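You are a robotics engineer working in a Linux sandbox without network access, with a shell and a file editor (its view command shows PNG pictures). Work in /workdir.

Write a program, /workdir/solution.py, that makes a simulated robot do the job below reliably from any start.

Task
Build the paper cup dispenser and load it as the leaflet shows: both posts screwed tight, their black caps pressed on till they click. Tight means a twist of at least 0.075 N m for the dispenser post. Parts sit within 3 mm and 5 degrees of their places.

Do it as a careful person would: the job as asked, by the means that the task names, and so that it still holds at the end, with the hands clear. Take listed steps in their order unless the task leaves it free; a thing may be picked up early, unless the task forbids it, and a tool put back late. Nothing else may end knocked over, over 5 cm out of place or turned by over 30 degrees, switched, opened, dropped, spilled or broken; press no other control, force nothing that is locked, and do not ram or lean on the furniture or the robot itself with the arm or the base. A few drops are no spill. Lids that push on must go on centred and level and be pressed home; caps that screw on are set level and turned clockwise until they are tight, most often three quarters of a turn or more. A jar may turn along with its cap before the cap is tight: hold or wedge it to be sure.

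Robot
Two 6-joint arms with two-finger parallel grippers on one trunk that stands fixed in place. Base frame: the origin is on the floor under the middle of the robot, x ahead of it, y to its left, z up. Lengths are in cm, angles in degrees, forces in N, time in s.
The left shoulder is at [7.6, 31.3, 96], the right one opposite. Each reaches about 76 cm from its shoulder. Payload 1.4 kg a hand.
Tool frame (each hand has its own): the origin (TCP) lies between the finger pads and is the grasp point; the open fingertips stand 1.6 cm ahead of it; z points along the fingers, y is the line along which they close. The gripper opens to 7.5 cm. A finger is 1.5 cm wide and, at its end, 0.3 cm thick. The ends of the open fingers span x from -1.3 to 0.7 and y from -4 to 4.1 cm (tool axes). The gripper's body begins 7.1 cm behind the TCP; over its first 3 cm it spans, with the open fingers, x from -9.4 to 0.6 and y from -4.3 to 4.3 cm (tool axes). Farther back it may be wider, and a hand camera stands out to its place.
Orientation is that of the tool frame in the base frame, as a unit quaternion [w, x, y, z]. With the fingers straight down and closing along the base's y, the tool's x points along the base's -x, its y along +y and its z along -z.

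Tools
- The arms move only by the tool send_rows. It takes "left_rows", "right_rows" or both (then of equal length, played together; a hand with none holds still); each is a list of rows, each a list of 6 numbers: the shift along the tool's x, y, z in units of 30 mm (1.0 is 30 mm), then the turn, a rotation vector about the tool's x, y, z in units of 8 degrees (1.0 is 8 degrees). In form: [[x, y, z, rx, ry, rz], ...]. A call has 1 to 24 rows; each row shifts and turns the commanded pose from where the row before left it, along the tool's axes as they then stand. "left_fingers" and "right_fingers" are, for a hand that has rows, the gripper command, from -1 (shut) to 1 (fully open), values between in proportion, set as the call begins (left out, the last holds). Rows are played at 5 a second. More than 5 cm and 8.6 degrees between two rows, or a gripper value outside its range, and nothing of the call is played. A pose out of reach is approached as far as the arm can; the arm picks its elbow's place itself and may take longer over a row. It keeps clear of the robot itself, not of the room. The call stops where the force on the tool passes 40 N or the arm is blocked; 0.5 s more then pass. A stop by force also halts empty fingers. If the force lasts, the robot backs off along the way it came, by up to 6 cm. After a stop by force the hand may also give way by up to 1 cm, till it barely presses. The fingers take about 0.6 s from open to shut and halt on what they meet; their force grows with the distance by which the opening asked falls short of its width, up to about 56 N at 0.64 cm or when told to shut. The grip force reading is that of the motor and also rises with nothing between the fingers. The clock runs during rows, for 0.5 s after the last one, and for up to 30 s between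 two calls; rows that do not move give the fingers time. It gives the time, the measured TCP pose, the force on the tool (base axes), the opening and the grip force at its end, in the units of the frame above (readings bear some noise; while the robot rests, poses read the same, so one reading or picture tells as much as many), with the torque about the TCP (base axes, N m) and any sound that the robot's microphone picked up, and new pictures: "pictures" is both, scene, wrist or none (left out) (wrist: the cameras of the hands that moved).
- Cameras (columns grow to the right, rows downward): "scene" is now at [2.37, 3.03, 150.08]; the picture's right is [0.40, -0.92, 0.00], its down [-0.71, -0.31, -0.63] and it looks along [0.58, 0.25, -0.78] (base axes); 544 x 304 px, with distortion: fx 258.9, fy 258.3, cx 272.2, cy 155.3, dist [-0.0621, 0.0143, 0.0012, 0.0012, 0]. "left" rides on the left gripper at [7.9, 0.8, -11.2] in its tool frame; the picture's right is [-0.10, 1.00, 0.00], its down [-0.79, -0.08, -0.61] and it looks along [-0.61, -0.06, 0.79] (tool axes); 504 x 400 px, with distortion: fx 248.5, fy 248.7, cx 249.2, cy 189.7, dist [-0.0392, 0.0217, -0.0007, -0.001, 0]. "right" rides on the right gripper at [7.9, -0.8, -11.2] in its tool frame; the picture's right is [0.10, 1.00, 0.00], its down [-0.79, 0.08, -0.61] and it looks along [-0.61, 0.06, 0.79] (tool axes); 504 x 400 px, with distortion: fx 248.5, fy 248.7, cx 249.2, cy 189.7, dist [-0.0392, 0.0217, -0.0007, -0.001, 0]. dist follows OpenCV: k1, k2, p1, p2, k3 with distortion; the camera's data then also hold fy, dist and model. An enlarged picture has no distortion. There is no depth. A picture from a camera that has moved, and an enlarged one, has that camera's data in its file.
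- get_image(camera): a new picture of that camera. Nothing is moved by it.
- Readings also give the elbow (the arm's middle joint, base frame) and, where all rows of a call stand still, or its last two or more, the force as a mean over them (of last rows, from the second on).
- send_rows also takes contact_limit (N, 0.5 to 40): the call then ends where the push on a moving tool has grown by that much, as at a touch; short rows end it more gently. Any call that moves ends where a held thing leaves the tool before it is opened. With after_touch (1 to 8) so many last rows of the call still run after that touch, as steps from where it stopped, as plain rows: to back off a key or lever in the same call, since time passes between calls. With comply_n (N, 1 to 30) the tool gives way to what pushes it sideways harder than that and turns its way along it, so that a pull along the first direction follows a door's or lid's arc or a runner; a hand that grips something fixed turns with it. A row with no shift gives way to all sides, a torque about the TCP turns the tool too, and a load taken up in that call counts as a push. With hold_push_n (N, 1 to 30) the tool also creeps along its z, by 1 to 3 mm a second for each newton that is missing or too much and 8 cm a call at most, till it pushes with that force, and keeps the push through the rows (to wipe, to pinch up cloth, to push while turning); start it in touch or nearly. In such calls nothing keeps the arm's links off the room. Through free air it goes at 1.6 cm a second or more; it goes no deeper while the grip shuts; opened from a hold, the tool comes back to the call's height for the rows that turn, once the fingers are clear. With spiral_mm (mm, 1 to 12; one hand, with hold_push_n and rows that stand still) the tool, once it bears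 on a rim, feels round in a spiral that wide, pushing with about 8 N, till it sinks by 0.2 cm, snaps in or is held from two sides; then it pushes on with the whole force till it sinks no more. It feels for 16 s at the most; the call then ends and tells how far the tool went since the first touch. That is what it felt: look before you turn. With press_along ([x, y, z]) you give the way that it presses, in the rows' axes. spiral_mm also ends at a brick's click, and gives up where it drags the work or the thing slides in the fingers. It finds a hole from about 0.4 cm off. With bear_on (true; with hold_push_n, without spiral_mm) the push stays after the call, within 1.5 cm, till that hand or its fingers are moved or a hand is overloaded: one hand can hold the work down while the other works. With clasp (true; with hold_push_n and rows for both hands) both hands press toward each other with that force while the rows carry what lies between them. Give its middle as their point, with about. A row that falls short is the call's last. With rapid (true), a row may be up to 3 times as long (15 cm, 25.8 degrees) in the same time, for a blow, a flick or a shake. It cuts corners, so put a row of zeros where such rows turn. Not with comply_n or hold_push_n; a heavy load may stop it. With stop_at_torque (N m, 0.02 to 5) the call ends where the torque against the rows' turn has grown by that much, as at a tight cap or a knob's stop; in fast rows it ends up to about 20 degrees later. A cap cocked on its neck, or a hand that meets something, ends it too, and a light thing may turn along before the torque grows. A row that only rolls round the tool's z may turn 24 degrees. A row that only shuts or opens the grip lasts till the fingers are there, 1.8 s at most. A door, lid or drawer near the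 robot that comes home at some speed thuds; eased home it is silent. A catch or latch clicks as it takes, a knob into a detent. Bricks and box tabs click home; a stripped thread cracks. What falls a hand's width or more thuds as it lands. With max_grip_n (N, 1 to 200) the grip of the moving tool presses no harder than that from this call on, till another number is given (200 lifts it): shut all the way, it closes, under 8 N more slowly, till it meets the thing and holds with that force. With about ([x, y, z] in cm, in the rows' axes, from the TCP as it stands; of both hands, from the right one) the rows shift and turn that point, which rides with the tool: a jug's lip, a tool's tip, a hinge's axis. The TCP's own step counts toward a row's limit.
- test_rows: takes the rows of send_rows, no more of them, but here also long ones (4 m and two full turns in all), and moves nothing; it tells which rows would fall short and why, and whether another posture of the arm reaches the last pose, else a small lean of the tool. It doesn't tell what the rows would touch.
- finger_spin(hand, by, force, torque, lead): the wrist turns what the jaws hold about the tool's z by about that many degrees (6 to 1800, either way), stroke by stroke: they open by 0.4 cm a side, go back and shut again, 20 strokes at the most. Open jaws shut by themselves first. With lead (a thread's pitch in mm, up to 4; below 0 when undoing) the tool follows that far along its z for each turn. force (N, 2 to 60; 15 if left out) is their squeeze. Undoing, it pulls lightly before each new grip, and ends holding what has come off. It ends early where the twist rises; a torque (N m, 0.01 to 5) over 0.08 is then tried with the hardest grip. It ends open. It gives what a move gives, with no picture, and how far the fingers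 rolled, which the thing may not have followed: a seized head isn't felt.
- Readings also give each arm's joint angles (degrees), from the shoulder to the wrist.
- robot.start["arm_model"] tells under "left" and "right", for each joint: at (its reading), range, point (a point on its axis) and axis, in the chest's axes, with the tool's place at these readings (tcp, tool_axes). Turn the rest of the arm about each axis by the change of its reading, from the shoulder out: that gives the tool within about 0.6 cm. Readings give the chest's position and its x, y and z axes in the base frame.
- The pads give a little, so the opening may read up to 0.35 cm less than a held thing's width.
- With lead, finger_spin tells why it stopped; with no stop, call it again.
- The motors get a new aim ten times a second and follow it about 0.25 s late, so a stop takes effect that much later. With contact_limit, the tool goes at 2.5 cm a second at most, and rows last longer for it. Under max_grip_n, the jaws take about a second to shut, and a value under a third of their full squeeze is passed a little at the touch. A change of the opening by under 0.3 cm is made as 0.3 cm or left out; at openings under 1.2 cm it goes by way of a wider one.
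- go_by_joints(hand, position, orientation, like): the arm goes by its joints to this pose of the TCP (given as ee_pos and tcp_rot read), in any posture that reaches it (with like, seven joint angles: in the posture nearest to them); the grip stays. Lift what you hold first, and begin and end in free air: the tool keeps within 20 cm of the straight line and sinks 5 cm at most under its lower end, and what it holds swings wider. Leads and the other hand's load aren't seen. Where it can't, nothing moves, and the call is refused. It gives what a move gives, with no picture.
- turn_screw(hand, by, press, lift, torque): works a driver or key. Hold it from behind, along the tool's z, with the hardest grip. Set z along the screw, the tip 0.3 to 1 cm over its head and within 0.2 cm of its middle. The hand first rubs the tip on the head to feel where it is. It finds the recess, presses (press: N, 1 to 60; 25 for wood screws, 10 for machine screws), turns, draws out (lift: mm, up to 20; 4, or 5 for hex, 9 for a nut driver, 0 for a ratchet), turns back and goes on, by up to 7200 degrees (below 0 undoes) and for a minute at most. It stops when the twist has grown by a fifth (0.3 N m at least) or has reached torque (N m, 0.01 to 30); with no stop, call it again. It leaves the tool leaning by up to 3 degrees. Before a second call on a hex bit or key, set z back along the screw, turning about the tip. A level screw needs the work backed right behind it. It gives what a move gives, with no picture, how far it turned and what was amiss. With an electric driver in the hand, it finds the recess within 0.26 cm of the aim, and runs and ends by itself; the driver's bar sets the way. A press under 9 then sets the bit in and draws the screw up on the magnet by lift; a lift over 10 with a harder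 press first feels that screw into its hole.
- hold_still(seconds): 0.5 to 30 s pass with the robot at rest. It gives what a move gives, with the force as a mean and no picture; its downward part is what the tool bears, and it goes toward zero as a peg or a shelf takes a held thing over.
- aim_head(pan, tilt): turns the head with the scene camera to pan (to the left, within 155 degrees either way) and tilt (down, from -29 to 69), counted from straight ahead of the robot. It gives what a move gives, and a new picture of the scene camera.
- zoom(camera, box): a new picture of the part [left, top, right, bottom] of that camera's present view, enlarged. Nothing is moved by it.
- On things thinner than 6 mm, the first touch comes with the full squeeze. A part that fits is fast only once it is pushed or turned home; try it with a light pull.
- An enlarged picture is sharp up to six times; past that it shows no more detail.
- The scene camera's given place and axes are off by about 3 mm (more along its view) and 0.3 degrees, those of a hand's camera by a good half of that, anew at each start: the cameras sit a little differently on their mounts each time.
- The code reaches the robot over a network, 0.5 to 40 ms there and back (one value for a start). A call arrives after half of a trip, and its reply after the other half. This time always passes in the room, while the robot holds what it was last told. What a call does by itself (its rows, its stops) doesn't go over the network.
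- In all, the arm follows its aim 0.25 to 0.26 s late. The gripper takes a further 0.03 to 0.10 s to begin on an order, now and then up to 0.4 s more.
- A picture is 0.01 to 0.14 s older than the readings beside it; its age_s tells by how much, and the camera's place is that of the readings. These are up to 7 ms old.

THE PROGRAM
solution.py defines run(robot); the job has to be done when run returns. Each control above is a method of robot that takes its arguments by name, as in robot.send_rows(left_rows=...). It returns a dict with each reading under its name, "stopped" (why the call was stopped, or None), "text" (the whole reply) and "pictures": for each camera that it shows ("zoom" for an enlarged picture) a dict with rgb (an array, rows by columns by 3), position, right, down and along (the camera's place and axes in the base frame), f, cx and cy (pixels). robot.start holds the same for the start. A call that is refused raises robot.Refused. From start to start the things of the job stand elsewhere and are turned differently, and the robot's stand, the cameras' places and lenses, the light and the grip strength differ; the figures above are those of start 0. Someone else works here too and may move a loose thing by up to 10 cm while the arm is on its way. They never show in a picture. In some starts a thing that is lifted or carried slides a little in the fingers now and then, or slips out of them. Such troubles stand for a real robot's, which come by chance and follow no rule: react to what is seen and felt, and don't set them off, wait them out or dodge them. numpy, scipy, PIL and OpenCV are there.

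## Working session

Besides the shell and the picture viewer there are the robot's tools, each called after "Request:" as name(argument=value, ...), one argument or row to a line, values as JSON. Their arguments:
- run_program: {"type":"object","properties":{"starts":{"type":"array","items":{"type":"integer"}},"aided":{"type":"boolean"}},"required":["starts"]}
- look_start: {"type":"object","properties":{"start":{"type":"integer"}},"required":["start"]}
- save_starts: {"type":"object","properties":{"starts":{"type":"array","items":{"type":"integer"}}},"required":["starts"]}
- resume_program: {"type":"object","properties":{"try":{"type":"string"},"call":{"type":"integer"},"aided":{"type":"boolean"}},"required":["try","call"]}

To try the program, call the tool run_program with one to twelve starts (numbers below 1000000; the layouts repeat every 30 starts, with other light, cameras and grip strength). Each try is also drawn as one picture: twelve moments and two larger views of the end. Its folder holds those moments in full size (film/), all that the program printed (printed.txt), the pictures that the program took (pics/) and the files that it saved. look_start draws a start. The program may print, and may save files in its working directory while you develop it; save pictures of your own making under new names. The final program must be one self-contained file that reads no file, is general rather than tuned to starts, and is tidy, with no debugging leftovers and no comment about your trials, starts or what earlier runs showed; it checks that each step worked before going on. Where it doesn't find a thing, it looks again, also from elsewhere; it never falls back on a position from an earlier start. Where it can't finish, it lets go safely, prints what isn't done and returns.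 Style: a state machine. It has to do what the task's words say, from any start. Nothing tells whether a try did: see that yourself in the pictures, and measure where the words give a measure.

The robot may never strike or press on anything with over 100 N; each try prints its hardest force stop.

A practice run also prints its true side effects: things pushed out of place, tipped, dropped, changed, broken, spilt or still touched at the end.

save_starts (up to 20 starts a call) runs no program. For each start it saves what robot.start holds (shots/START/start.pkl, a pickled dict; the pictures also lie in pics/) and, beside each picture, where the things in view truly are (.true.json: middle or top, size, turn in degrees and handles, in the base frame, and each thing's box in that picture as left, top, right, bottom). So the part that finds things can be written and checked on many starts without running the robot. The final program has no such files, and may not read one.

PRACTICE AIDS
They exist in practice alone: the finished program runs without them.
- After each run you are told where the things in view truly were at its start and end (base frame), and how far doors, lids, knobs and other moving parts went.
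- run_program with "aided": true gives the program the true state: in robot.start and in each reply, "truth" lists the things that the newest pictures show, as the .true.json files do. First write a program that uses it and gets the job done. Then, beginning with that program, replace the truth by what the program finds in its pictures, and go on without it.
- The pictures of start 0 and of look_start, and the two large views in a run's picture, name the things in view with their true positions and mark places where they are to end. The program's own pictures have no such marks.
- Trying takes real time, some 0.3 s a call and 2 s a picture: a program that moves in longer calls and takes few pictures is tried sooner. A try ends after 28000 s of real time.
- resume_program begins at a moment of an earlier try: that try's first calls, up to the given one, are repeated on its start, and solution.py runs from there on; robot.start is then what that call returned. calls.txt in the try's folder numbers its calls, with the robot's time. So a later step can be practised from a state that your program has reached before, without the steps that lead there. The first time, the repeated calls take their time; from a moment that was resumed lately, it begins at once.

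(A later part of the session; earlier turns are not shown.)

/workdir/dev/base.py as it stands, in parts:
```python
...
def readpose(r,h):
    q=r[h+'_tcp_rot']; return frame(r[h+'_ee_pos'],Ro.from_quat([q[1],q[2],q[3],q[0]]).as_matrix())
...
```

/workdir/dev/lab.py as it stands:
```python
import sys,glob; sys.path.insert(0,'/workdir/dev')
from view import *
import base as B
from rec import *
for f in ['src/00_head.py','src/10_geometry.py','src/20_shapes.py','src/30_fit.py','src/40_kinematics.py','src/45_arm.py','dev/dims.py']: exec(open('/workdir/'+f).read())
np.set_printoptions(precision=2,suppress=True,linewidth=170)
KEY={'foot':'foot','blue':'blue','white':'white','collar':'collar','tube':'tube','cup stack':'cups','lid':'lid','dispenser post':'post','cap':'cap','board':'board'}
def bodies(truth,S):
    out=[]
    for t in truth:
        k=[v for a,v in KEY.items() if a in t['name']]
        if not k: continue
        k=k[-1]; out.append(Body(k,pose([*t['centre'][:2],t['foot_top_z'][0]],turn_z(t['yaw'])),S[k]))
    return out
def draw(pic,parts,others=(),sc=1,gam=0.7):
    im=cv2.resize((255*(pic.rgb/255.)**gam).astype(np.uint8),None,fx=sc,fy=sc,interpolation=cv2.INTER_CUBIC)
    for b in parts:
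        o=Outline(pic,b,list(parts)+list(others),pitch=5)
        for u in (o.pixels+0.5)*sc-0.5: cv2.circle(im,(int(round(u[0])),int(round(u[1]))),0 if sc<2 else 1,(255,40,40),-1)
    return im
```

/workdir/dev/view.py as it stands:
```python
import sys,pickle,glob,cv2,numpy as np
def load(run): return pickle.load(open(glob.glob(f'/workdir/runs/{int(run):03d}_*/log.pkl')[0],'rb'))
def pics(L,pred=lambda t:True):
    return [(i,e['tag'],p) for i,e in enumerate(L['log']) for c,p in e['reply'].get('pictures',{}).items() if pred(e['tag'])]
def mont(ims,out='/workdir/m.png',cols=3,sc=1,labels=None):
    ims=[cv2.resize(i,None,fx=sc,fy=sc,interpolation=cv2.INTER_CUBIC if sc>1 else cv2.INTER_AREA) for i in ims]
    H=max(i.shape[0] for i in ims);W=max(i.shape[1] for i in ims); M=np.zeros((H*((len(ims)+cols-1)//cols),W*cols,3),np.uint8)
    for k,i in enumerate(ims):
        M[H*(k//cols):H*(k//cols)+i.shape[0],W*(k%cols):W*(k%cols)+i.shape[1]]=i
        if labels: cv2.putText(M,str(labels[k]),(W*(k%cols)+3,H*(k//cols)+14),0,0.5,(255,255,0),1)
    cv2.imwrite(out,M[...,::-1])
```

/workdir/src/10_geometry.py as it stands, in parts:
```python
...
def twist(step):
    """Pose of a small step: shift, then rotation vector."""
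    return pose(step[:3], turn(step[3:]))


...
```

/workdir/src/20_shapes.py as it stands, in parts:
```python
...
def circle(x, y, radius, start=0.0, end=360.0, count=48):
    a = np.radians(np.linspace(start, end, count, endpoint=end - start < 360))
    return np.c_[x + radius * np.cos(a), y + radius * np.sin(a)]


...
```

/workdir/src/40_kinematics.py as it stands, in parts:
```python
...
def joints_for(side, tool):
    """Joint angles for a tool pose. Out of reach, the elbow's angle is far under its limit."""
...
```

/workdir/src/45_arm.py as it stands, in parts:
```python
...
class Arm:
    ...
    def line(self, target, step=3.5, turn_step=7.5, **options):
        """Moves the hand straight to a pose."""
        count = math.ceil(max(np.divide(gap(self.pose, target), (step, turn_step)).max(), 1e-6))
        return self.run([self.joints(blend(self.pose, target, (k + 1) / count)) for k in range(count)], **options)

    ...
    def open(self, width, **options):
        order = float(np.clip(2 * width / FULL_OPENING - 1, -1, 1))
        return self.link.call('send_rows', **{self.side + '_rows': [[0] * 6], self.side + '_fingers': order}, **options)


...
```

Request:
run_program(
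  starts=[13],
  aided=true,
)

```text
start 13: the program ran to its end; ended at 84 s after 120 calls; force stops 0; side effects: none; picture: runs/007_start13/film.png
truly, at the start (base frame, cm): dispenser foot middle [49.5, 2.9, 74.1], turned -78.0 degrees; blue ring plate middle [44.3, 37.0, 75.0], turned 0.0 degrees; rubber collar middle [47.3, 26.0, 74.9], turned -90.0 degrees; clear dispenser tube middle [64.7, 34.3, 78.0], turned -90.0 degrees; white ring plate middle [44.3, -24.0, 75.0], turned 0.0 degrees; tasting cup stack middle [70.8, -15.1, 78.6], turned 122.0 degrees; dispenser lid middle [45.3, -15.5, 75.2], turned 104.0 degrees; dispenser post middle [57.8, 38.5, 83.1], turned -90.0 degrees; dispenser post middle [57.8, -25.5, 83.1], turned -90.0 degrees; post cap middle [42.4, 16.2, 74.0], turned -153.0 degrees; post cap middle [35.4, -12.0, 74.8], turned 56.0 degrees; first dispenser parts board middle [48.3, 31.5, 73.9], turned -90.0 degrees; second dispenser parts board middle [48.3, -18.5, 73.9], turned -90.0 degrees
truly, at the end (base frame, cm): dispenser foot middle [49.5, 2.9, 74.1], turned -78.0 degrees; blue ring plate middle [44.3, 37.0, 75.0], turned 0.0 degrees; rubber collar middle [47.3, 26.0, 74.9], turned -90.0 degrees; clear dispenser tube middle [64.7, 34.3, 78.0], turned -90.0 degrees; white ring plate middle [44.3, -24.0, 75.0], turned 0.0 degrees; tasting cup stack middle [70.8, -15.1, 78.6], turned 122.0 degrees; dispenser lid middle [45.3, -15.5, 75.2], turned 104.0 degrees; dispenser post middle [57.8, 38.5, 83.1], turned -90.0 degrees; dispenser post middle [57.8, -25.5, 83.1], turned -90.0 degrees; post cap middle [42.4, 16.2, 74.0], turned -153.0 degrees; post cap middle [35.4, -12.0, 74.8], turned 56.0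 degrees; first dispenser parts board middle [48.3, 31.5, 73.9], turned -90.0 degrees; second dispenser parts board middle [48.3, -18.5, 73.9], turned -90.0 degrees; dispenser leaflet middle [81.8, 14.1, 86.3], turned -83.0 degrees
 -1.  1. -1. -1.]
     [ 0.13  0.04 -0.08  0.55 -0.43 -0.2 ] [-1.  1. -1. -1.  1.  1.]
     [-0.08  0.01  0.03  0.1   0.25 -0.  ] [ 1.    1.   -0.94  1.   -1.   -0.43]
     [-0.01 -0.08 -0.09 -0.69 -0.18 -0.07] [-0.63  0.88  0.12  1.    1.   -0.63]
     [ 0.01 -0.02  0.07  0.41  0.07  0.15] [-0.66 -0.75 -1.   -1.   -1.   -1.  ]
11 [0.12 0.21 0.07 0.41 0.23 0.3 ] seen-pred [-0.    0.03 -0.01] [-0.03  0.03  0.01] [0.5  1.   0.32 1.   0.13 0.29] 0.54
     [-0.02 -0.29 -0.17  0.39 -0.23 -0.49] [-1. -1.  1. -1.  1.  1.]
     [ 0.12  0.33 -0.11  0.    0.23  0.57] [-0.74 -1.   -0.91  1.   -1.   -1.  ]
     [-0.08  0.21  0.29 -0.67 -0.26 -0.24] [ 1.  1. -1.  1.  1.  1.]
     [ 0.2   0.18 -0.18  0.84  0.15  0.15] [-1.  1.  1. -1. -1. -1.]
     [-0.02 -0.17  0.22 -0.42 -0.09 -0.17] [ 1.    1.   -1.    1.    1.    0.04]
12 [0.27 0.2  0.26 0.33 0.11 0.11] seen-pred [-0.01  0.01 -0.01] [-0.02  0.05 -0.05] [-0.43  0.29  1.   -1.   -0.4   0.27] 0.58
     [ 0.07  0.29  0.03 -0.22  0.15 -0.18] [ 1.  1. -1.  1. -1. -1.]
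     [-0.22 -0.46  0.09  0.05 -0.06  0.07] [ 1.    1.    0.85 -1.    1.   -1.  ]
     [-0.   -0.49  0.13 -0.54 -0.13  0.01] [-1.   -1.    1.    1.   -0.72 -0.5 ]
     [-0.02  0.21 -0.27  0.6   0.1   0.16] [-1.   -1.    1.   -1.   -1.   -0.08]
     [-0.09  0.11  0.37 -0.2  -0.08  0.04] [-1.    0.88 -1.    1.    1.    0.64]
13 [0.25 0.32 0.43 0.16 0.3  0.04] seen-pred [0.04 0.06 0.04] [-0.07 -0.05 -0.02] [-0.51 -0.44  1.   -0.83 -0.8   1.  ] 0.57
     [ 0.04  0.26 -0.02 -0.17  0.35  0.24] [ 1.  1. -1.  1. -1. -1.]
     [ 0.01 -0.01  0.33  0.1  -0.56 -0.19] [ 1.  1. -1. -1.  1.  1.]
     [-0.24 -0.   -0.64 -0.34  0.49  0.53] [ 0.47  0.34  1.    1.   -1.   -0.38]
     [-0.06  0.02  0.52  0.26 -0.33  0.19] [-1.    0.24 -1.   -1.    1.    1.  ]
     [ 0.02  0.1  -0.55 -0.04  0.17 -0.36] [-0.78  0.95  1.    1.   -1.    1.  ]
14 [0.21 0.31 0.63 0.53 0.39 0.27] seen-pred [-0.07 -0.02  0.07] [0.16 0.09 0.24] [ 0.21  1.   -1.   -0.56  1.   -1.  ] 0.54
     [-0.19 -0.11 -0.23  0.21  0.27 -0.56] [-1. -1.  1. -1.  1.  1.]
     [ 0.58  0.15  0.09 -0.34 -0.27  0.14] [-1. -1. -1.  1.  1. -1.]
     [ 0.19  0.16 -0.17  0.33  0.18  0.  ] [ 1.    0.97  1.   -1.   -1.    0.01]
     [-0.51  0.2  -0.09 -0.2  -0.03 -0.05] [ 1.    1.   -0.87  1.    1.   -0.09]
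     [-0.02  0.11  0.05  0.38 -0.02 -0.16] [-1.    1.   -0.89 -1.    0.14 -0.65]
15 [0.2  0.22 0.21 0.22 0.26 0.11] seen-pred [ 0.07  0.02 -0.  ] [-0.07 -0.03 -0.09] [-1.    0.39 -1.    1.   -0.35  0.05] 0.56
calls 120 real 92
```

```bash
cd /workdir; cat runs/007_start13/printed.txt | cut -c1-170
```

```text
[-0.05  0.18 -0.14] [-0.04 -0.13 -0.03  0.28 -1.76  0.38] (0.6232772340953932, 424)
[ 0.08 -0.16  0.12] [ 0.02 -0.04  0.05 -0.45  0.24 -0.05] (0.5980312650266904, 411)
[ 0.04 -0.06  0.06] [ 0.02  0.04  0.14  0.23 -0.1   0.28] (0.5393401024296921, 383)
[-0.06  0.08  0.04] [-0.01  0.29  0.2   0.15  0.15  0.18] (0.5778328751572834, 349)
     [ 0.1  -0.04  0.24 -0.29  0.28  0.24] [ 1.  1. -1.  1. -1. -1.]
     [ 0.05  0.07  0.17  0.16 -0.36 -0.22] [ 1.   -0.58  1.   -1.    1.    1.  ]
     [ 0.06 -0.04 -0.22 -0.23  0.09  0.13] [ 1.   0.7  1.   1.  -1.  -1. ]
     [ 0.07  0.08  0.06  0.25 -0.31  0.09] [ 1.   -0.62 -1.   -1.    1.    0.18]
     [ 0.08 -0.05  0.03 -0.37  0.55 -0.07] [ 1.    0.67  0.75  1.   -1.    0.26]
0 [0.1  0.22 0.26 0.19 0.23 0.14] seen-pred [-0.03  0.08  0.01] [-0.1   0.08 -0.14] [ 1.    0.59  0.75 -1.    1.    0.58] 0.56
     [-0.03  0.06 -0.2   0.39  0.33 -0.01] [-1.  1.  1. -1. -1. -1.]
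     [ 0.1  -0.18  0.46 -0.64 -0.16  0.17] [-0.65  1.   -1.    1.    1.   -1.  ]
     [-0.05 -0.07 -0.44  0.69  0.1   0.  ] [ 1.   -0.82  1.   -1.   -1.    0.18]
     [ 0.11 -0.08  0.25 -0.65 -0.31 -0.07] [-1.   -1.   -1.    1.    1.    0.01]
     [-0.06  0.17 -0.42  0.73  0.53 -0.05] [ 1.   -1.    1.   -1.   -1.   -0.36]
1 [0.09 0.06 0.21 0.15 0.15 0.15] seen-pred [-0.01 -0.01  0.07] [-0.07  0.06  0.01] [-0.63 -0.21 -1.    1.    1.   -0.19] 0.58
     [-0.04  0.33 -0.27  0.66 -0.11 -0.25] [ 1.  1. -1. -1. -1. -1.]
2 [0.27 0.03] seen-pred [0.04 0.04 0.01] [-0.07  0.08 -0.04] [-0.27  1.   -1.    1.   -1.   -1.  ] 0.52
     [-0.47 -0.68 -0.23  0.15  0.06 -0.4 ] [-1. -1.  1. -1.  1.  1.]
     [ 0.46  0.33  0.15 -0.34 -0.28  0.41] [-1. -1. -1.  1.  1. -1.]
     [ 0.02  0.18  0.29 -0.15  0.58 -0.27] [ 1.  1.  1. -1. -1.  1.]
     [-0.02  0.13 -0.27  0.34 -0.52  0.13] [ 0.95  1.    1.   -1.    1.   -1.  ]
     [ 0.06 -0.12  0.37 -0.53 -0.09  0.1 ] [ 0.35  1.   -1.    1.   -1.    0.21]
3 [0.74 0.3  0.34 0.13 0.06 0.22] seen-pred [-0.03 -0.    0.01] [ 0.02  0.06 -0.06] [ 1.    0.51  1.   -1.   -1.    0.65] 0.57
     [-0.24  0.1  -0.35  0.16  0.02  0.06] [-1. -1.  1. -1.  1.  1.]
     [ 0.48 -0.08  0.27 -0.29 -0.28 -0.14] [-1.  1. -1.  1.  1.  1.]
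     [0.14 0.08 0.15 0.21 0.35 0.09] [ 1.   -1.    0.99 -1.   -1.   -0.02]
     [ 0.02 -0.12 -0.02 -0.55 -0.72 -0.14] [1.   1.   1.   1.   1.   0.32]
     [-0.21  0.04 -0.08  0.37  0.41 -0.03] [ 0.53 -1.   -0.09 -1.   -1.   -0.42]
4 [0.24 0.15 0.29 0.34 0.12 0.1 ] seen-pred [-0.    0.07  0.04] [-0.05  0.09 -0.08] [-0.1  -0.28 -1.    1.    1.   -1.  ] 0.58
     [-0.06  0.7  -0.78  0.81  0.26  0.1 ] [ 1.  1. -1.  1. -1. -1.]
     [-0.03 -0.3   0.26 -0.19  0.19  0.04] [-0.85  1.   -1.    1.    1.   -0.2 ]
     [ 0.01 -0.23  0.27  0.01 -0.29 -0.17] [-0.85 -1.    1.   -1.    1.   -0.03]
     [-0.05 -0.33 -0.03  0.    0.06 -0.02] [-0.53 -1.    1.   -0.55 -1.   -1.  ]
     [ 0.1  -0.23  0.47 -0.08 -0.31 -0.03] [-1.   -1.   -1.   -0.7   0.36 -1.  ]
5 [0.24 0.11 0.14 0.28 0.22 0.14] seen-pred [ 0.01 -0.05 -0.02] [-0.01  0.13  0.05] [ 1.   -0.89  1.   -0.8  -1.   -0.02] 0.57
     [-0.29 -0.36  0.32 -0.3   0.1  -0.14] [ 1. -1.  1. -1. -1. -1.]
     [-0.09 -0.03 -0.07  0.06 -0.32  0.04] [-1. -1.  1. -1.  1. -1.]
     [-0.    0.19  0.12 -0.46  0.36  0.24] [-0.88 -1.   -1.    1.   -1.   -1.  ]
     [-0.04  0.04 -0.47  0.85  0.09 -0.28] [-1.  1.  1. -1.  1.  1.]
     [ 0.36  0.01  0.24 -0.49 -0.46  0.03] [-1.  1. -1.  1.  1. -1.]
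6 [0.15 0.12 0.19 0.15 0.11 0.19] seen-pred [-0.01  0.03  0.04] [-0.05  0.01  0.02] [ 1.   -0.05 -0.68 -1.   -1.   -0.93] 0.54
     [-0.13  0.51 -0.34  0.06 -0.45 -0.13] [-1.  1. -1.  1.  1.  1.]
     [ 0.29 -0.12  0.59 -0.49  0.07  0.02] [-1.    1.   -1.    1.   -1.    0.15]
     [ 0.1  -0.23  0.26  0.11 -0.16 -0.04] [ 1.  -1.   1.  -1.   1.   0.1]
     [-0.16 -0.1  -0.67 -0.12  0.64  0.05] [ 1.   -1.    1.    1.   -1.    0.09]
     [ 0.03  0.04  0.34  0.32 -0.41 -0.06] [-1.   -0.92 -1.   -1.    1.    0.09]
7 [0.31 0.23 0.16 0.64 0.43 0.25] seen-pred [ 0.01 -0.01  0.05] [-0.04 -0.02 -0.08] [ 0.5  -0.46  1.   -0.9  -1.   -0.29] 0.55
     [ 0.16  0.24  0.46 -0.13 -0.1   0.21] [ 1.    1.   -1.   -1.   -0.65 -1.  ]
     [-0.13 -0.12  0.15  0.1   0.14  0.05] [ 1.  1.  1. -1. -1.  1.]
     [ 0.08  0.03 -0.25 -0.28 -0.2  -0.28] [-1. -1.  1.  1.  1.  1.]
     [-0.06 -0.03  0.16  0.34  0.09  0.2 ] [ 1.    0.64 -1.   -1.   -1.   -1.  ]
     [ 0.09  0.07 -0.62  0.25 -0.48 -0.09] [-1.   -0.63  1.    1.    1.    0.44]
8 [0.5  0.11 0.3  0.25 0.36 0.24] seen-pred [-0.02  0.03 -0.02] [-0.01 -0.01 -0.  ] [ 0.94  1.   -1.    1.   -1.    0.39] 0.57
     [ 0.2   0.   -1.05  0.91 -0.89 -0.24] [-1. -1.  1. -1.  1.  1.]
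     [-0.01 -0.09  0.69 -0.48  0.71  0.21] [ 1. -1. -1.  1. -1. -1.]
     [ 0.02 -0.    0.09  0.24 -0.25 -0.02] [ 0.3  -1.    1.   -1.    1.    0.46]
     [ 0.03  0.03 -0.4  -0.18  0.16  0.1 ] [ 0.86 -0.95  1.    1.   -1.    0.6 ]
     [ 0.04 -0.04  0.1   0.37 -0.29 -0.05] [ 1.    0.65 -1.   -1.    1.    1.  ]
9 [0.52 0.34 0.17 0.37 0.23 0.21] seen-pred [-0.01 -0.03  0.01] [ 0.09  0.02 -0.  ] [-0.19 -1.   -0.94  1.   -0.81  1.  ] 0.57
     [-0.04 -0.4   0.2   0.46 -0.3   0.12] [-1. -1.  1. -1.  1.  1.]
     [ 0.06  0.04 -0.36  0.02  0.47  0.18] [-0.87 -1.    1.    1.   -1.    1.  ]
     [-0.06 -0.11  0.5  -0.45 -0.19  0.09] [ 1.    0.52 -1.    1.    1.    1.  ]
     [ 0.37  0.05 -0.16  0.43  0.34 -0.49] [-1. -1.  1. -1. -1.  1.]
     [ 0.03  0.01 -0.09 -0.1  -0.75  0.41] [ 1.    0.71 -0.85  1.    1.   -1.  ]
10 [0.3  0.28 0.17 0.26 0.21 0.2 ] seen-pred [0.01 0.01 0.01] [-0.01  0.03 -0.03] [ 1.    0.07 -1.    1.   -1.    1.  ] 0.58
     [-0.12  0.16 -0.15 -0.14  0.25  0.43] [ 1.  1. -1.  1. -1. -1.]
     [ 0.13  0.04 -0.08  0.55 -0.43 -0.2 ] [-1.  1. -1. -1.  1.  1.]
     [-0.08  0.01  0.03  0.1   0.25 -0.  ] [ 1.    1.   -0.94  1.   -1.   -0.43]
     [-0.01 -0.08 -0.09 -0.69 -0.18 -0.07] [-0.63  0.88  0.12  1.    1.   -0.63]
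     [ 0.01 -0.02  0.07  0.41  0.07  0.15] [-0.66 -0.75 -1.   -1.   -1.   -1.  ]
11 [0.12 0.21 0.07 0.41 0.23 0.3 ] seen-pred [-0.    0.03 -0.01] [-0.03  0.03  0.01] [0.5  1.   0.32 1.   0.13 0.29] 0.54
     [-0.02 -0.29 -0.17  0.39 -0.23 -0.49] [-1. -1.  1. -1.  1.  1.]
     [ 0.12  0.33 -0.11  0.    0.23  0.57] [-0.74 -1.   -0.91  1.   -1.   -1.  ]
     [-0.08  0.21  0.29 -0.67 -0.26 -0.24] [ 1.  1. -1.  1.  1.  1.]
     [ 0.2   0.18 -0.18  0.84  0.15  0.15] [-1.  1.  1. -1. -1. -1.]
     [-0.02 -0.17  0.22 -0.42 -0.09 -0.17] [ 1.    1.   -1.    1.    1.    0.04]
12 [0.27 0.2  0.26 0.33 0.11 0.11] seen-pred [-0.01  0.01 -0.01] [-0.02  0.05 -0.05] [-0.43  0.29  1.   -1.   -0.4   0.27] 0.58
     [ 0.07  0.29  0.03 -0.22  0.15 -0.18] [ 1.  1. -1.  1. -1. -1.]
     [-0.22 -0.46  0.09  0.05 -0.06  0.07] [ 1.    1.    0.85 -1.    1.   -1.  ]
     [-0.   -0.49  0.13 -0.54 -0.13  0.01] [-1.   -1.    1.    1.   -0.72 -0.5 ]
     [-0.02  0.21 -0.27  0.6   0.1   0.16] [-1.   -1.    1.   -1.   -1.   -0.08]
     [-0.09  0.11  0.37 -0.2  -0.08  0.04] [-1.    0.88 -1.    1.    1.    0.64]
13 [0.25 0.32 0.43 0.16 0.3  0.04] seen-pred [0.04 0.06 0.04] [-0.07 -0.05 -0.02] [-0.51 -0.44  1.   -0.83 -0.8   1.  ] 0.57
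     [ 0.04  0.26 -0.02 -0.17  0.35  0.24] [ 1.  1. -1.  1. -1. -1.]
     [ 0.01 -0.01  0.33  0.1  -0.56 -0.19] [ 1.  1. -1. -1.  1.  1.]
     [-0.24 -0.   -0.64 -0.34  0.49  0.53] [ 0.47  0.34  1.    1.   -1.   -0.38]
     [-0.06  0.02  0.52  0.26 -0.33  0.19] [-1.    0.24 -1.   -1.    1.    1.  ]
     [ 0.02  0.1  -0.55 -0.04  0.17 -0.36] [-0.78  0.95  1.    1.   -1.    1.  ]
14 [0.21 0.31 0.63 0.53 0.39 0.27] seen-pred [-0.07 -0.02  0.07] [0.16 0.09 0.24] [ 0.21  1.   -1.   -0.56  1.   -1.  ] 0.54
     [-0.19 -0.11 -0.23  0.21  0.27 -0.56] [-1. -1.  1. -1.  1.  1.]
     [ 0.58  0.15  0.09 -0.34 -0.27  0.14] [-1. -1. -1.  1.  1. -1.]
     [ 0.19  0.16 -0.17  0.33  0.18  0.  ] [ 1.    0.97  1.   -1.   -1.    0.01]
     [-0.51  0.2  -0.09 -0.2  -0.03 -0.05] [ 1.    1.   -0.87  1.    1.   -0.09]
     [-0.02  0.11  0.05  0.38 -0.02 -0.16] [-1.    1.   -0.89 -1.    0.14 -0.65]
15 [0.2  0.22 0.21 0.22 0.26 0.11] seen-pred [ 0.07  0.02 -0.  ] [-0.07 -0.03 -0.09] [-1.    0.39 -1.    1.   -0.35  0.05] 0.56
calls 120 real 92
```

```bash
cd /workdir; cat > t.py <<'E'
exec(open('/workdir/dev/lab.py').read())
L=load(7); C=B.readpose(L['start'],'left'); Q=[];QC=[]
for e in L['log']:
    if e['name']=='send_rows' and 'left_rows' in e['args']:
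        for r in e['args']['left_rows']: C=C@twist(np.array(r)*(3,3,3,8,8,8))
        QC.append(joints_for('left',C)); Q.append(joints_for('left',B.readpose(e['reply'],'left')))
Q=np.array(Q[5:]);QC=np.array(QC[5:])
W=np.full((800,1500,3),255,np.uint8)
for j in range(6):
    x=QC[1:,j]-Q[:-1,j]; y=Q[1:,j]-Q[:-1,j]; ox,oy=250+500*(j%3),200+400*(j//3)
    cv2.line(W,(ox-240,oy),(ox+240,oy),(180,)*3);cv2.line(W,(ox,oy-190),(ox,oy+190),(180,)*3);cv2.line(W,(ox-180,oy+180),(ox+180,oy-180),(180,)*3)
    for k in(-2,-1,1,2): cv2.line(W,(ox+60*k,oy-5),(ox+60*k,oy+5),(0,0,0))
    for a,b in zip(x,y): cv2.circle(W,(int(ox+120*a),int(oy-120*b)),2,(0,0,200),-1)
cv2.imwrite('m.png',W)
E
python3 t.py
```

```text
(no output)
```

View /workdir/m.png

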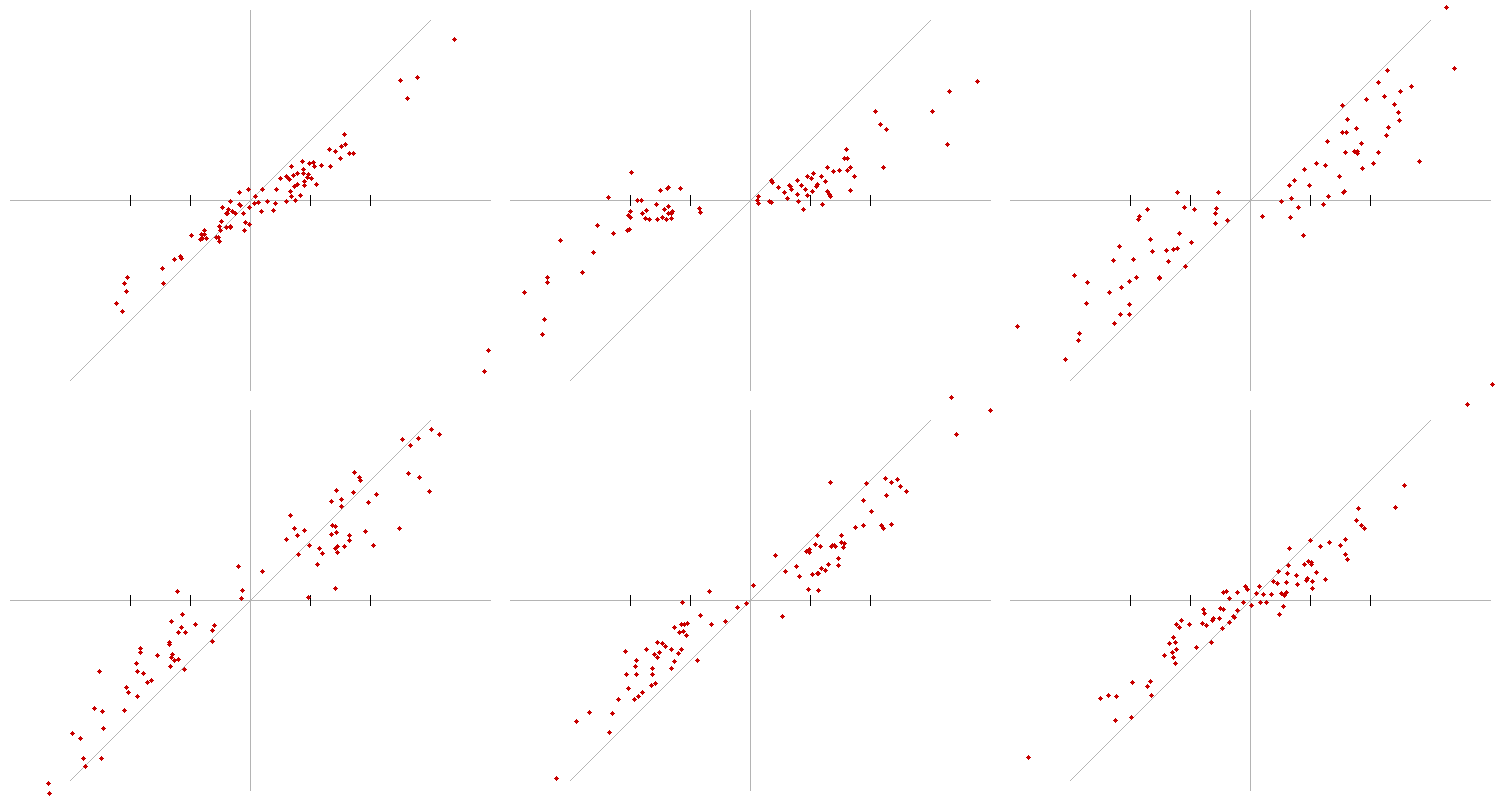

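```bash
cd /workdir; ls; ls src dev runs; wc -l src/* dev/*; cat solution.py
```

```text
dev
m.png
m0.png
m1.png
m2.png
pics
runs
shots
solution.py
src
start0
t.py
dev:
__pycache__
base.py
cal13.pkl
dims.py
lab.py
rec.py
view.py

runs:
003_start0
004_start13
005_start13
006_start13
007_start13

src:
00_head.py
10_geometry.py
20_shapes.py
30_fit.py
40_kinematics.py
45_arm.py
     10 src/00_head.py
    112 src/10_geometry.py
    182 src/20_shapes.py
    183 src/30_fit.py
    115 src/40_kinematics.py
    162 src/45_arm.py
      0 dev/__pycache__
     98 dev/base.py
     60 dev/cal13.pkl
     29 dev/dims.py
     20 dev/lab.py
     15 dev/rec.py
     11 dev/view.py
    997 total
exec(open('/workdir/dev/lab.py').read())
def run(robot):
    R=Rec(robot)
    try: go(R)
    finally: R.save()
def locate(link,arm,bs,points=None,learn=True):
    pic=link.picture(arm.side,points); before=arm.pose.copy()
    root=np.linalg.cholesky(arm.errors.uncertainty(arm.q,arm.play))
    F=Fit([pic],bs,{arm.hand:root}); step=untwist(inverse(before)@arm.pose)
    seen=arm.pose.copy()
    if learn: arm.errors.learn(arm.q,arm.play,step,F.spread(arm.hand))
    arm.update_pose(); return step,F.match(),seen
def go(R):
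    link=Link(R); S=shapes(); bs=[b for b in bodies(R.truth,S) if b.name!='tube']; a=link.arms['left']
    link.arms['right'].line(tool_pose([25,-45,99]))
    for T in (tool_pose([32,30,92],0,10),tool_pose([36,20,88],-60,20),tool_pose([38,15,90],20,0),tool_pose([42,10,86],-40,20)):
        a.line(T); print(a.miss(T),*locate(link,a,bs)[:2])
    foot=[b for b in bs if b.name=='foot']; pts=apply(foot[0].pose,[[7.6,4.8,0],[-7.6,4.8,0],[7.6,-4.8,0],[-7.6,-4.8,0]])
    T0=tool_pose([45,7,81],-40,20); a.line(T0); locate(link,a,bs); locate(link,a,foot,pts)
    rng=np.random.default_rng(0); data=[]
    for i in range(16):
        T=shifted(T0,rng.normal(0,0.15 if i%2 else 0.5,3)); seq=[]
        a.line(T); seq.append(norm(a.miss(T)))
        for k in range(5):
            if norm(a.miss(T))<0.035: break
            print('    ',a.joints(T)-a.q,a.lag)
            a.run([a.joints(T)],overcome=0.85); seq.append(norm(a.miss(T)))
        pred=a.pose.copy(); st,m,seen=locate(link,a,foot,pts)
        print(i,np.array(seq),'seen-pred',(seen-pred)[:3,3],st[3:],a.play,'%.2f'%m[0]); data.append((a.read.copy(),seen,a.play.copy()))
    pickle.dump(data,open('fine.pkl','wb'))wc: dev/__pycache__: Is a directory
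```

```bash
cd /workdir; cat src/00_head.py src/10_geometry.py src/20_shapes.py
```

```text
"""Builds and loads the paper cup dispenser."""
import itertools
import math

import cv2
import numpy as np
from numpy.linalg import norm
from scipy import ndimage
from scipy.spatial import ConvexHull
from scipy.spatial.transform import Rotation
# ---------------------------------------------------------------- geometry
# Lengths are in cm and angles in degrees. A pose is a 4x4 matrix.


def vec(*values):
    return np.array(values, float)


def unit(v):
    return np.asarray(v, float) / max(norm(v), 1e-9)


def turn(rotvec):
    """Rotation matrix of a rotation vector."""
    return cv2.Rodrigues(np.radians(np.asarray(rotvec, float)))[0]


def rotvec(matrix):
    return Rotation.from_matrix(matrix).as_rotvec(degrees=True)


def turn_x(angle):
    return turn((angle, 0, 0))


def turn_y(angle):
    return turn((0, angle, 0))


def turn_z(angle):
    return turn((0, 0, angle))


def swing(a, b):
    """The shortest rotation that takes direction a to direction b."""
    axis = np.cross(unit(a), unit(b))
    if norm(axis) < 1e-7:
        axis = np.cross(a, (0.6, 0.8, 0.0))
    return turn(unit(axis) * angle_between(a, b))


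def angle_between(a, b):
    return math.degrees(math.acos(np.clip(unit(a) @ unit(b), -1, 1)))


def azimuth(v):
    return math.degrees(math.atan2(v[1], v[0]))


def heading(angle):
    return vec(math.cos(math.radians(angle)), math.sin(math.radians(angle)), 0)


def wrap(angle, period=360):
    return (angle + period / 2) % period - period / 2


def pose(position=(0, 0, 0), rotation=None):
    out = np.eye(4)
    out[:3, 3] = position
    if rotation is not None:
        out[:3, :3] = rotation
    return out


def inverse(p):
    return pose(-p[:3, :3].T @ p[:3, 3], p[:3, :3].T)


def apply(p, points):
    return np.asarray(points, float) @ p[:3, :3].T + p[:3, 3]


def shifted(p, offset):
    return pose(p[:3, 3] + offset, p[:3, :3])


def raised(p, height):
    return shifted(p, vec(0, 0, height))


def twist(step):
    """Pose of a small step: shift, then rotation vector."""
    return pose(step[:3], turn(step[3:]))


def untwist(p):
    return np.r_[p[:3, 3], rotvec(p[:3, :3])]


def blend(a, b, share):
    delta = rotvec(a[:3, :3].T @ b[:3, :3])
    return pose(a[:3, 3] + share * (b[:3, 3] - a[:3, 3]), a[:3, :3] @ turn(share * delta))


def gap(a, b):
    """Distance and angle between two poses."""
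    return norm(a[:3, 3] - b[:3, 3]), norm(rotvec(a[:3, :3].T @ b[:3, :3]))


def lean(p):
    """How far a pose's z axis is from upright."""
    return angle_between(p[:3, 2], UP)


UP = vec(0, 0, 1)
FINGERS_DOWN = np.diag([-1.0, 1.0, -1.0])


def tool_pose(position, bearing=0.0, tilt=0.0, bank=0.0):
    """Fingers down, the camera on the side opposite to bearing, tips tilted toward bearing."""
    return pose(position, turn_z(bearing) @ turn_y(-tilt) @ turn_x(bank) @ FINGERS_DOWN)
# ---------------------------------------------------------------- shapes
# A shape is a list of solids. Each solid tells how far points are from it and which edges
# it shows to an eye.

CELL = 0.025


def distance_grid(outlines, holes=(), border=1.5):
    """Signed distance to a plane figure on a grid, and the grid's origin."""
    low = np.vstack(outlines).min(0) - border
    size = ((np.vstack(outlines).max(0) + border - low) / CELL).astype(int) + 1
    mask = np.zeros(size[::-1], np.uint8)
    for figures, value in ((outlines, 1), (holes, 0)):
        for figure in figures:
            cv2.fillPoly(mask, [np.round((figure - low) / CELL * 16).astype(np.int32)], value, shift=4)
    grid = ndimage.distance_transform_edt(1 - mask) - ndimage.distance_transform_edt(mask)
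    return (grid * CELL).astype(np.float32), low


def grid_distance(grid, low, a, b):
    column, row = (a - low[0]) / CELL + 0.5, (b - low[1]) / CELL + 0.5
    c, r = np.clip(column, 0, grid.shape[1] - 1), np.clip(row, 0, grid.shape[0] - 1)
    return grid[r.astype(int), c.astype(int)] + np.hypot(column - c, row - r) * CELL


def circle(x, y, radius, start=0.0, end=360.0, count=48):
    a = np.radians(np.linspace(start, end, count, endpoint=end - start < 360))
    return np.c_[x + radius * np.cos(a), y + radius * np.sin(a)]


def along_outline(outline, z, spacing):
    """Evenly spaced points and tangents on a closed outline."""
    closed = np.vstack([outline, outline[:1]])
    sides = np.diff(closed, axis=0)
    length = np.r_[0, np.cumsum(norm(sides, axis=1))]
    count = max(8, int(length[-1] / spacing))
    s = (np.arange(count) + 0.5) * length[-1] / count
    points = np.c_[np.interp(s, length, closed[:, 0]), np.interp(s, length, closed[:, 1]), np.full(count, z)]
    return points, np.c_[sides[np.searchsorted(length, s) - 1], np.zeros(count)]


class Lathe:
    """A solid of revolution. The profile lists (radius, z); edges are those of its corners that show."""

    def __init__(self, profile, edges=None, at=(0.0, 0.0), clear=False):
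        self.profile, self.at, self.clear = np.array(profile, float), vec(*at, 0), clear
        self.rings = self.profile if edges is None else self.profile[list(edges)]
        self.rings = self.rings[self.rings[:, 0] > 0]
        self.grid, self.origin = distance_grid([self.profile, self.profile * (-1, 1)])
        radius = self.profile[:, 0].max()
        self.low = self.at + (-radius, -radius, self.profile[:, 1].min())
        self.high = self.at + (radius, radius, self.profile[:, 1].max())

    def distance(self, p):
        radius = np.hypot(p[..., 0] - self.at[0], p[..., 1] - self.at[1])
        return grid_distance(self.grid, self.origin, radius, p[..., 2])

    def edges(self, eye, spacing):
        for radius, z in self.rings:
            a = np.linspace(0, 2 * np.pi, max(10, int(2 * np.pi * radius / spacing)), endpoint=False)
            yield (self.at + np.c_[radius * np.cos(a), radius * np.sin(a), np.full(len(a), z)],
                   np.c_[-np.sin(a), np.cos(a), np.zeros(len(a))])
        eye = eye - self.at
        for (r0, z0), (r1, z1) in zip(self.profile, self.profile[1:]):
            if z1 - z0 < 0.3 or min(r0, r1) <= 0:
                continue
            cosine = (r0 + (r1 - r0) / (z1 - z0) * (eye[2] - z0)) / max(norm(eye[:2]), 1e-6)
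            if abs(cosine) >= 1:
                continue
            count = max(2, int((z1 - z0) / spacing))
            share = (np.arange(count)[:, None] + 0.5) / count
            for sign in (-1, 1):
                out = heading(azimuth(eye) + sign * math.degrees(math.acos(cosine)))
                line = (r1 - r0) * out + (z1 - z0) * UP
                yield self.at + r0 * out + z0 * UP + share * line, np.tile(line, (count, 1))


class Slab:
    """A flat figure with holes, between two heights."""
    clear = False

    def __init__(self, outline, holes, bottom, top):
        self.outlines, self.bottom, self.top = [outline] + list(holes), bottom, top
        self.grid, self.origin = distance_grid([outline], holes)
        self.low, self.high = np.r_[outline.min(0), bottom], np.r_[outline.max(0), top]

    def distance(self, p):
        flat = grid_distance(self.grid, self.origin, p[..., 0], p[..., 1])
        upright = np.maximum(self.bottom - p[..., 2], p[..., 2] - self.top)
        return np.where((flat > 0) & (upright > 0), np.hypot(flat, upright), np.maximum(flat, upright))

    def edges(self, eye, spacing):
        for outline in self.outlines:
            for z in (self.bottom, self.top):
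                yield along_outline(outline, z, spacing)


class Hull:
    """The convex hull of some points. It hides things and is in the way, but has no edges to fit."""
    clear = False

    def __init__(self, corners):
        self.corners = np.array(corners, float)
        self.planes = np.unique(ConvexHull(self.corners).equations.round(5), axis=0)
        self.low, self.high = self.corners.min(0), self.corners.max(0)

    def distance(self, p):
        return (p @ self.planes[:, :3].T + self.planes[:, 3]).max(-1)

    def edges(self, eye, spacing):
        return ()


def box(x, y, z):
    return Hull(list(itertools.product(x, y, z)))


def rounded_rectangle(length, width, radius):
    x, y = length / 2 - radius, width / 2 - radius
    corners = ((x, y, 0), (-x, y, 90), (-x, -y, 180), (x, -y, 270))
    return np.vstack([circle(cx, cy, radius, a, a + 90, 9) for cx, cy, a in corners])


def ring_plate(bore, hole):
    ear, ring = D['ear'], D['ring']
    neck = math.degrees(math.asin(ear / ring))
    half = np.vstack([circle(D['span'], 0, ear, -90, 90, 17), circle(0, 0, ring, neck, 180 - neck, 33)])
    holes = [circle(0, 0, bore, count=72), circle(D['span'], 0, hole), circle(-D['span'], 0, hole)]
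    return [Slab(np.vstack([half, -half]), holes, 0, D['plate'])]


def blocked(points, eye, solid, margin):
    """Which points the solid hides from the eye; all in the solid's own frame."""
    ray = eye - points
    length = norm(ray, axis=1)
    ray = ray / length[:, None]
    pad = max(margin, 0)
    safe = np.where(np.abs(ray) < 1e-6, 1e-6, ray)
    a, b = (solid.low - pad - points) / safe, (solid.high + pad - points) / safe
    enter = np.maximum(np.minimum(a, b).max(1), 0.03)
    leave = np.minimum(np.maximum(a, b).min(1), length)
    hit = np.flatnonzero(leave > enter)
    out = np.zeros(len(points), bool)
    if len(hit):
        t = enter[hit, None] + (leave - enter)[hit, None] * np.linspace(0.01, 1, 28) ** 1.5
        out[hit] = (solid.distance(points[hit, None] + t[..., None] * ray[hit, None]) < margin).any(1)
    return out


class Body:
    """Something with a pose in its parent's frame, and perhaps a shape."""

    def __init__(self, name, local, shape=(), parent=None):
        self.name, self.local, self.shape, self.parent = name, local, shape, parent

    @property
    def pose(self):
        return self.local if self.parent is None else self.parent.pose @ self.local

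    @property
    def position(self):
        return self.pose[:3, 3]

    def put(self, world, parent=None):
        self.parent = parent
        self.local = world.copy() if parent is None else inverse(parent.pose) @ world

    def rides_on(self, other):
        return self is other or (self.parent is not None and self.parent.rides_on(other))

    def distance(self, points):
        local = apply(inverse(self.pose), points)
        return np.min([solid.distance(local) for solid in self.shape], axis=0)

    def hides(self, points, eye, margin):
        back = inverse(self.pose)
        points, eye = apply(back, points), apply(back, eye)
        out = np.zeros(len(points), bool)
        for solid in self.shape:
            if not solid.clear:
                out |= blocked(points, eye, solid, margin)
        return out
```

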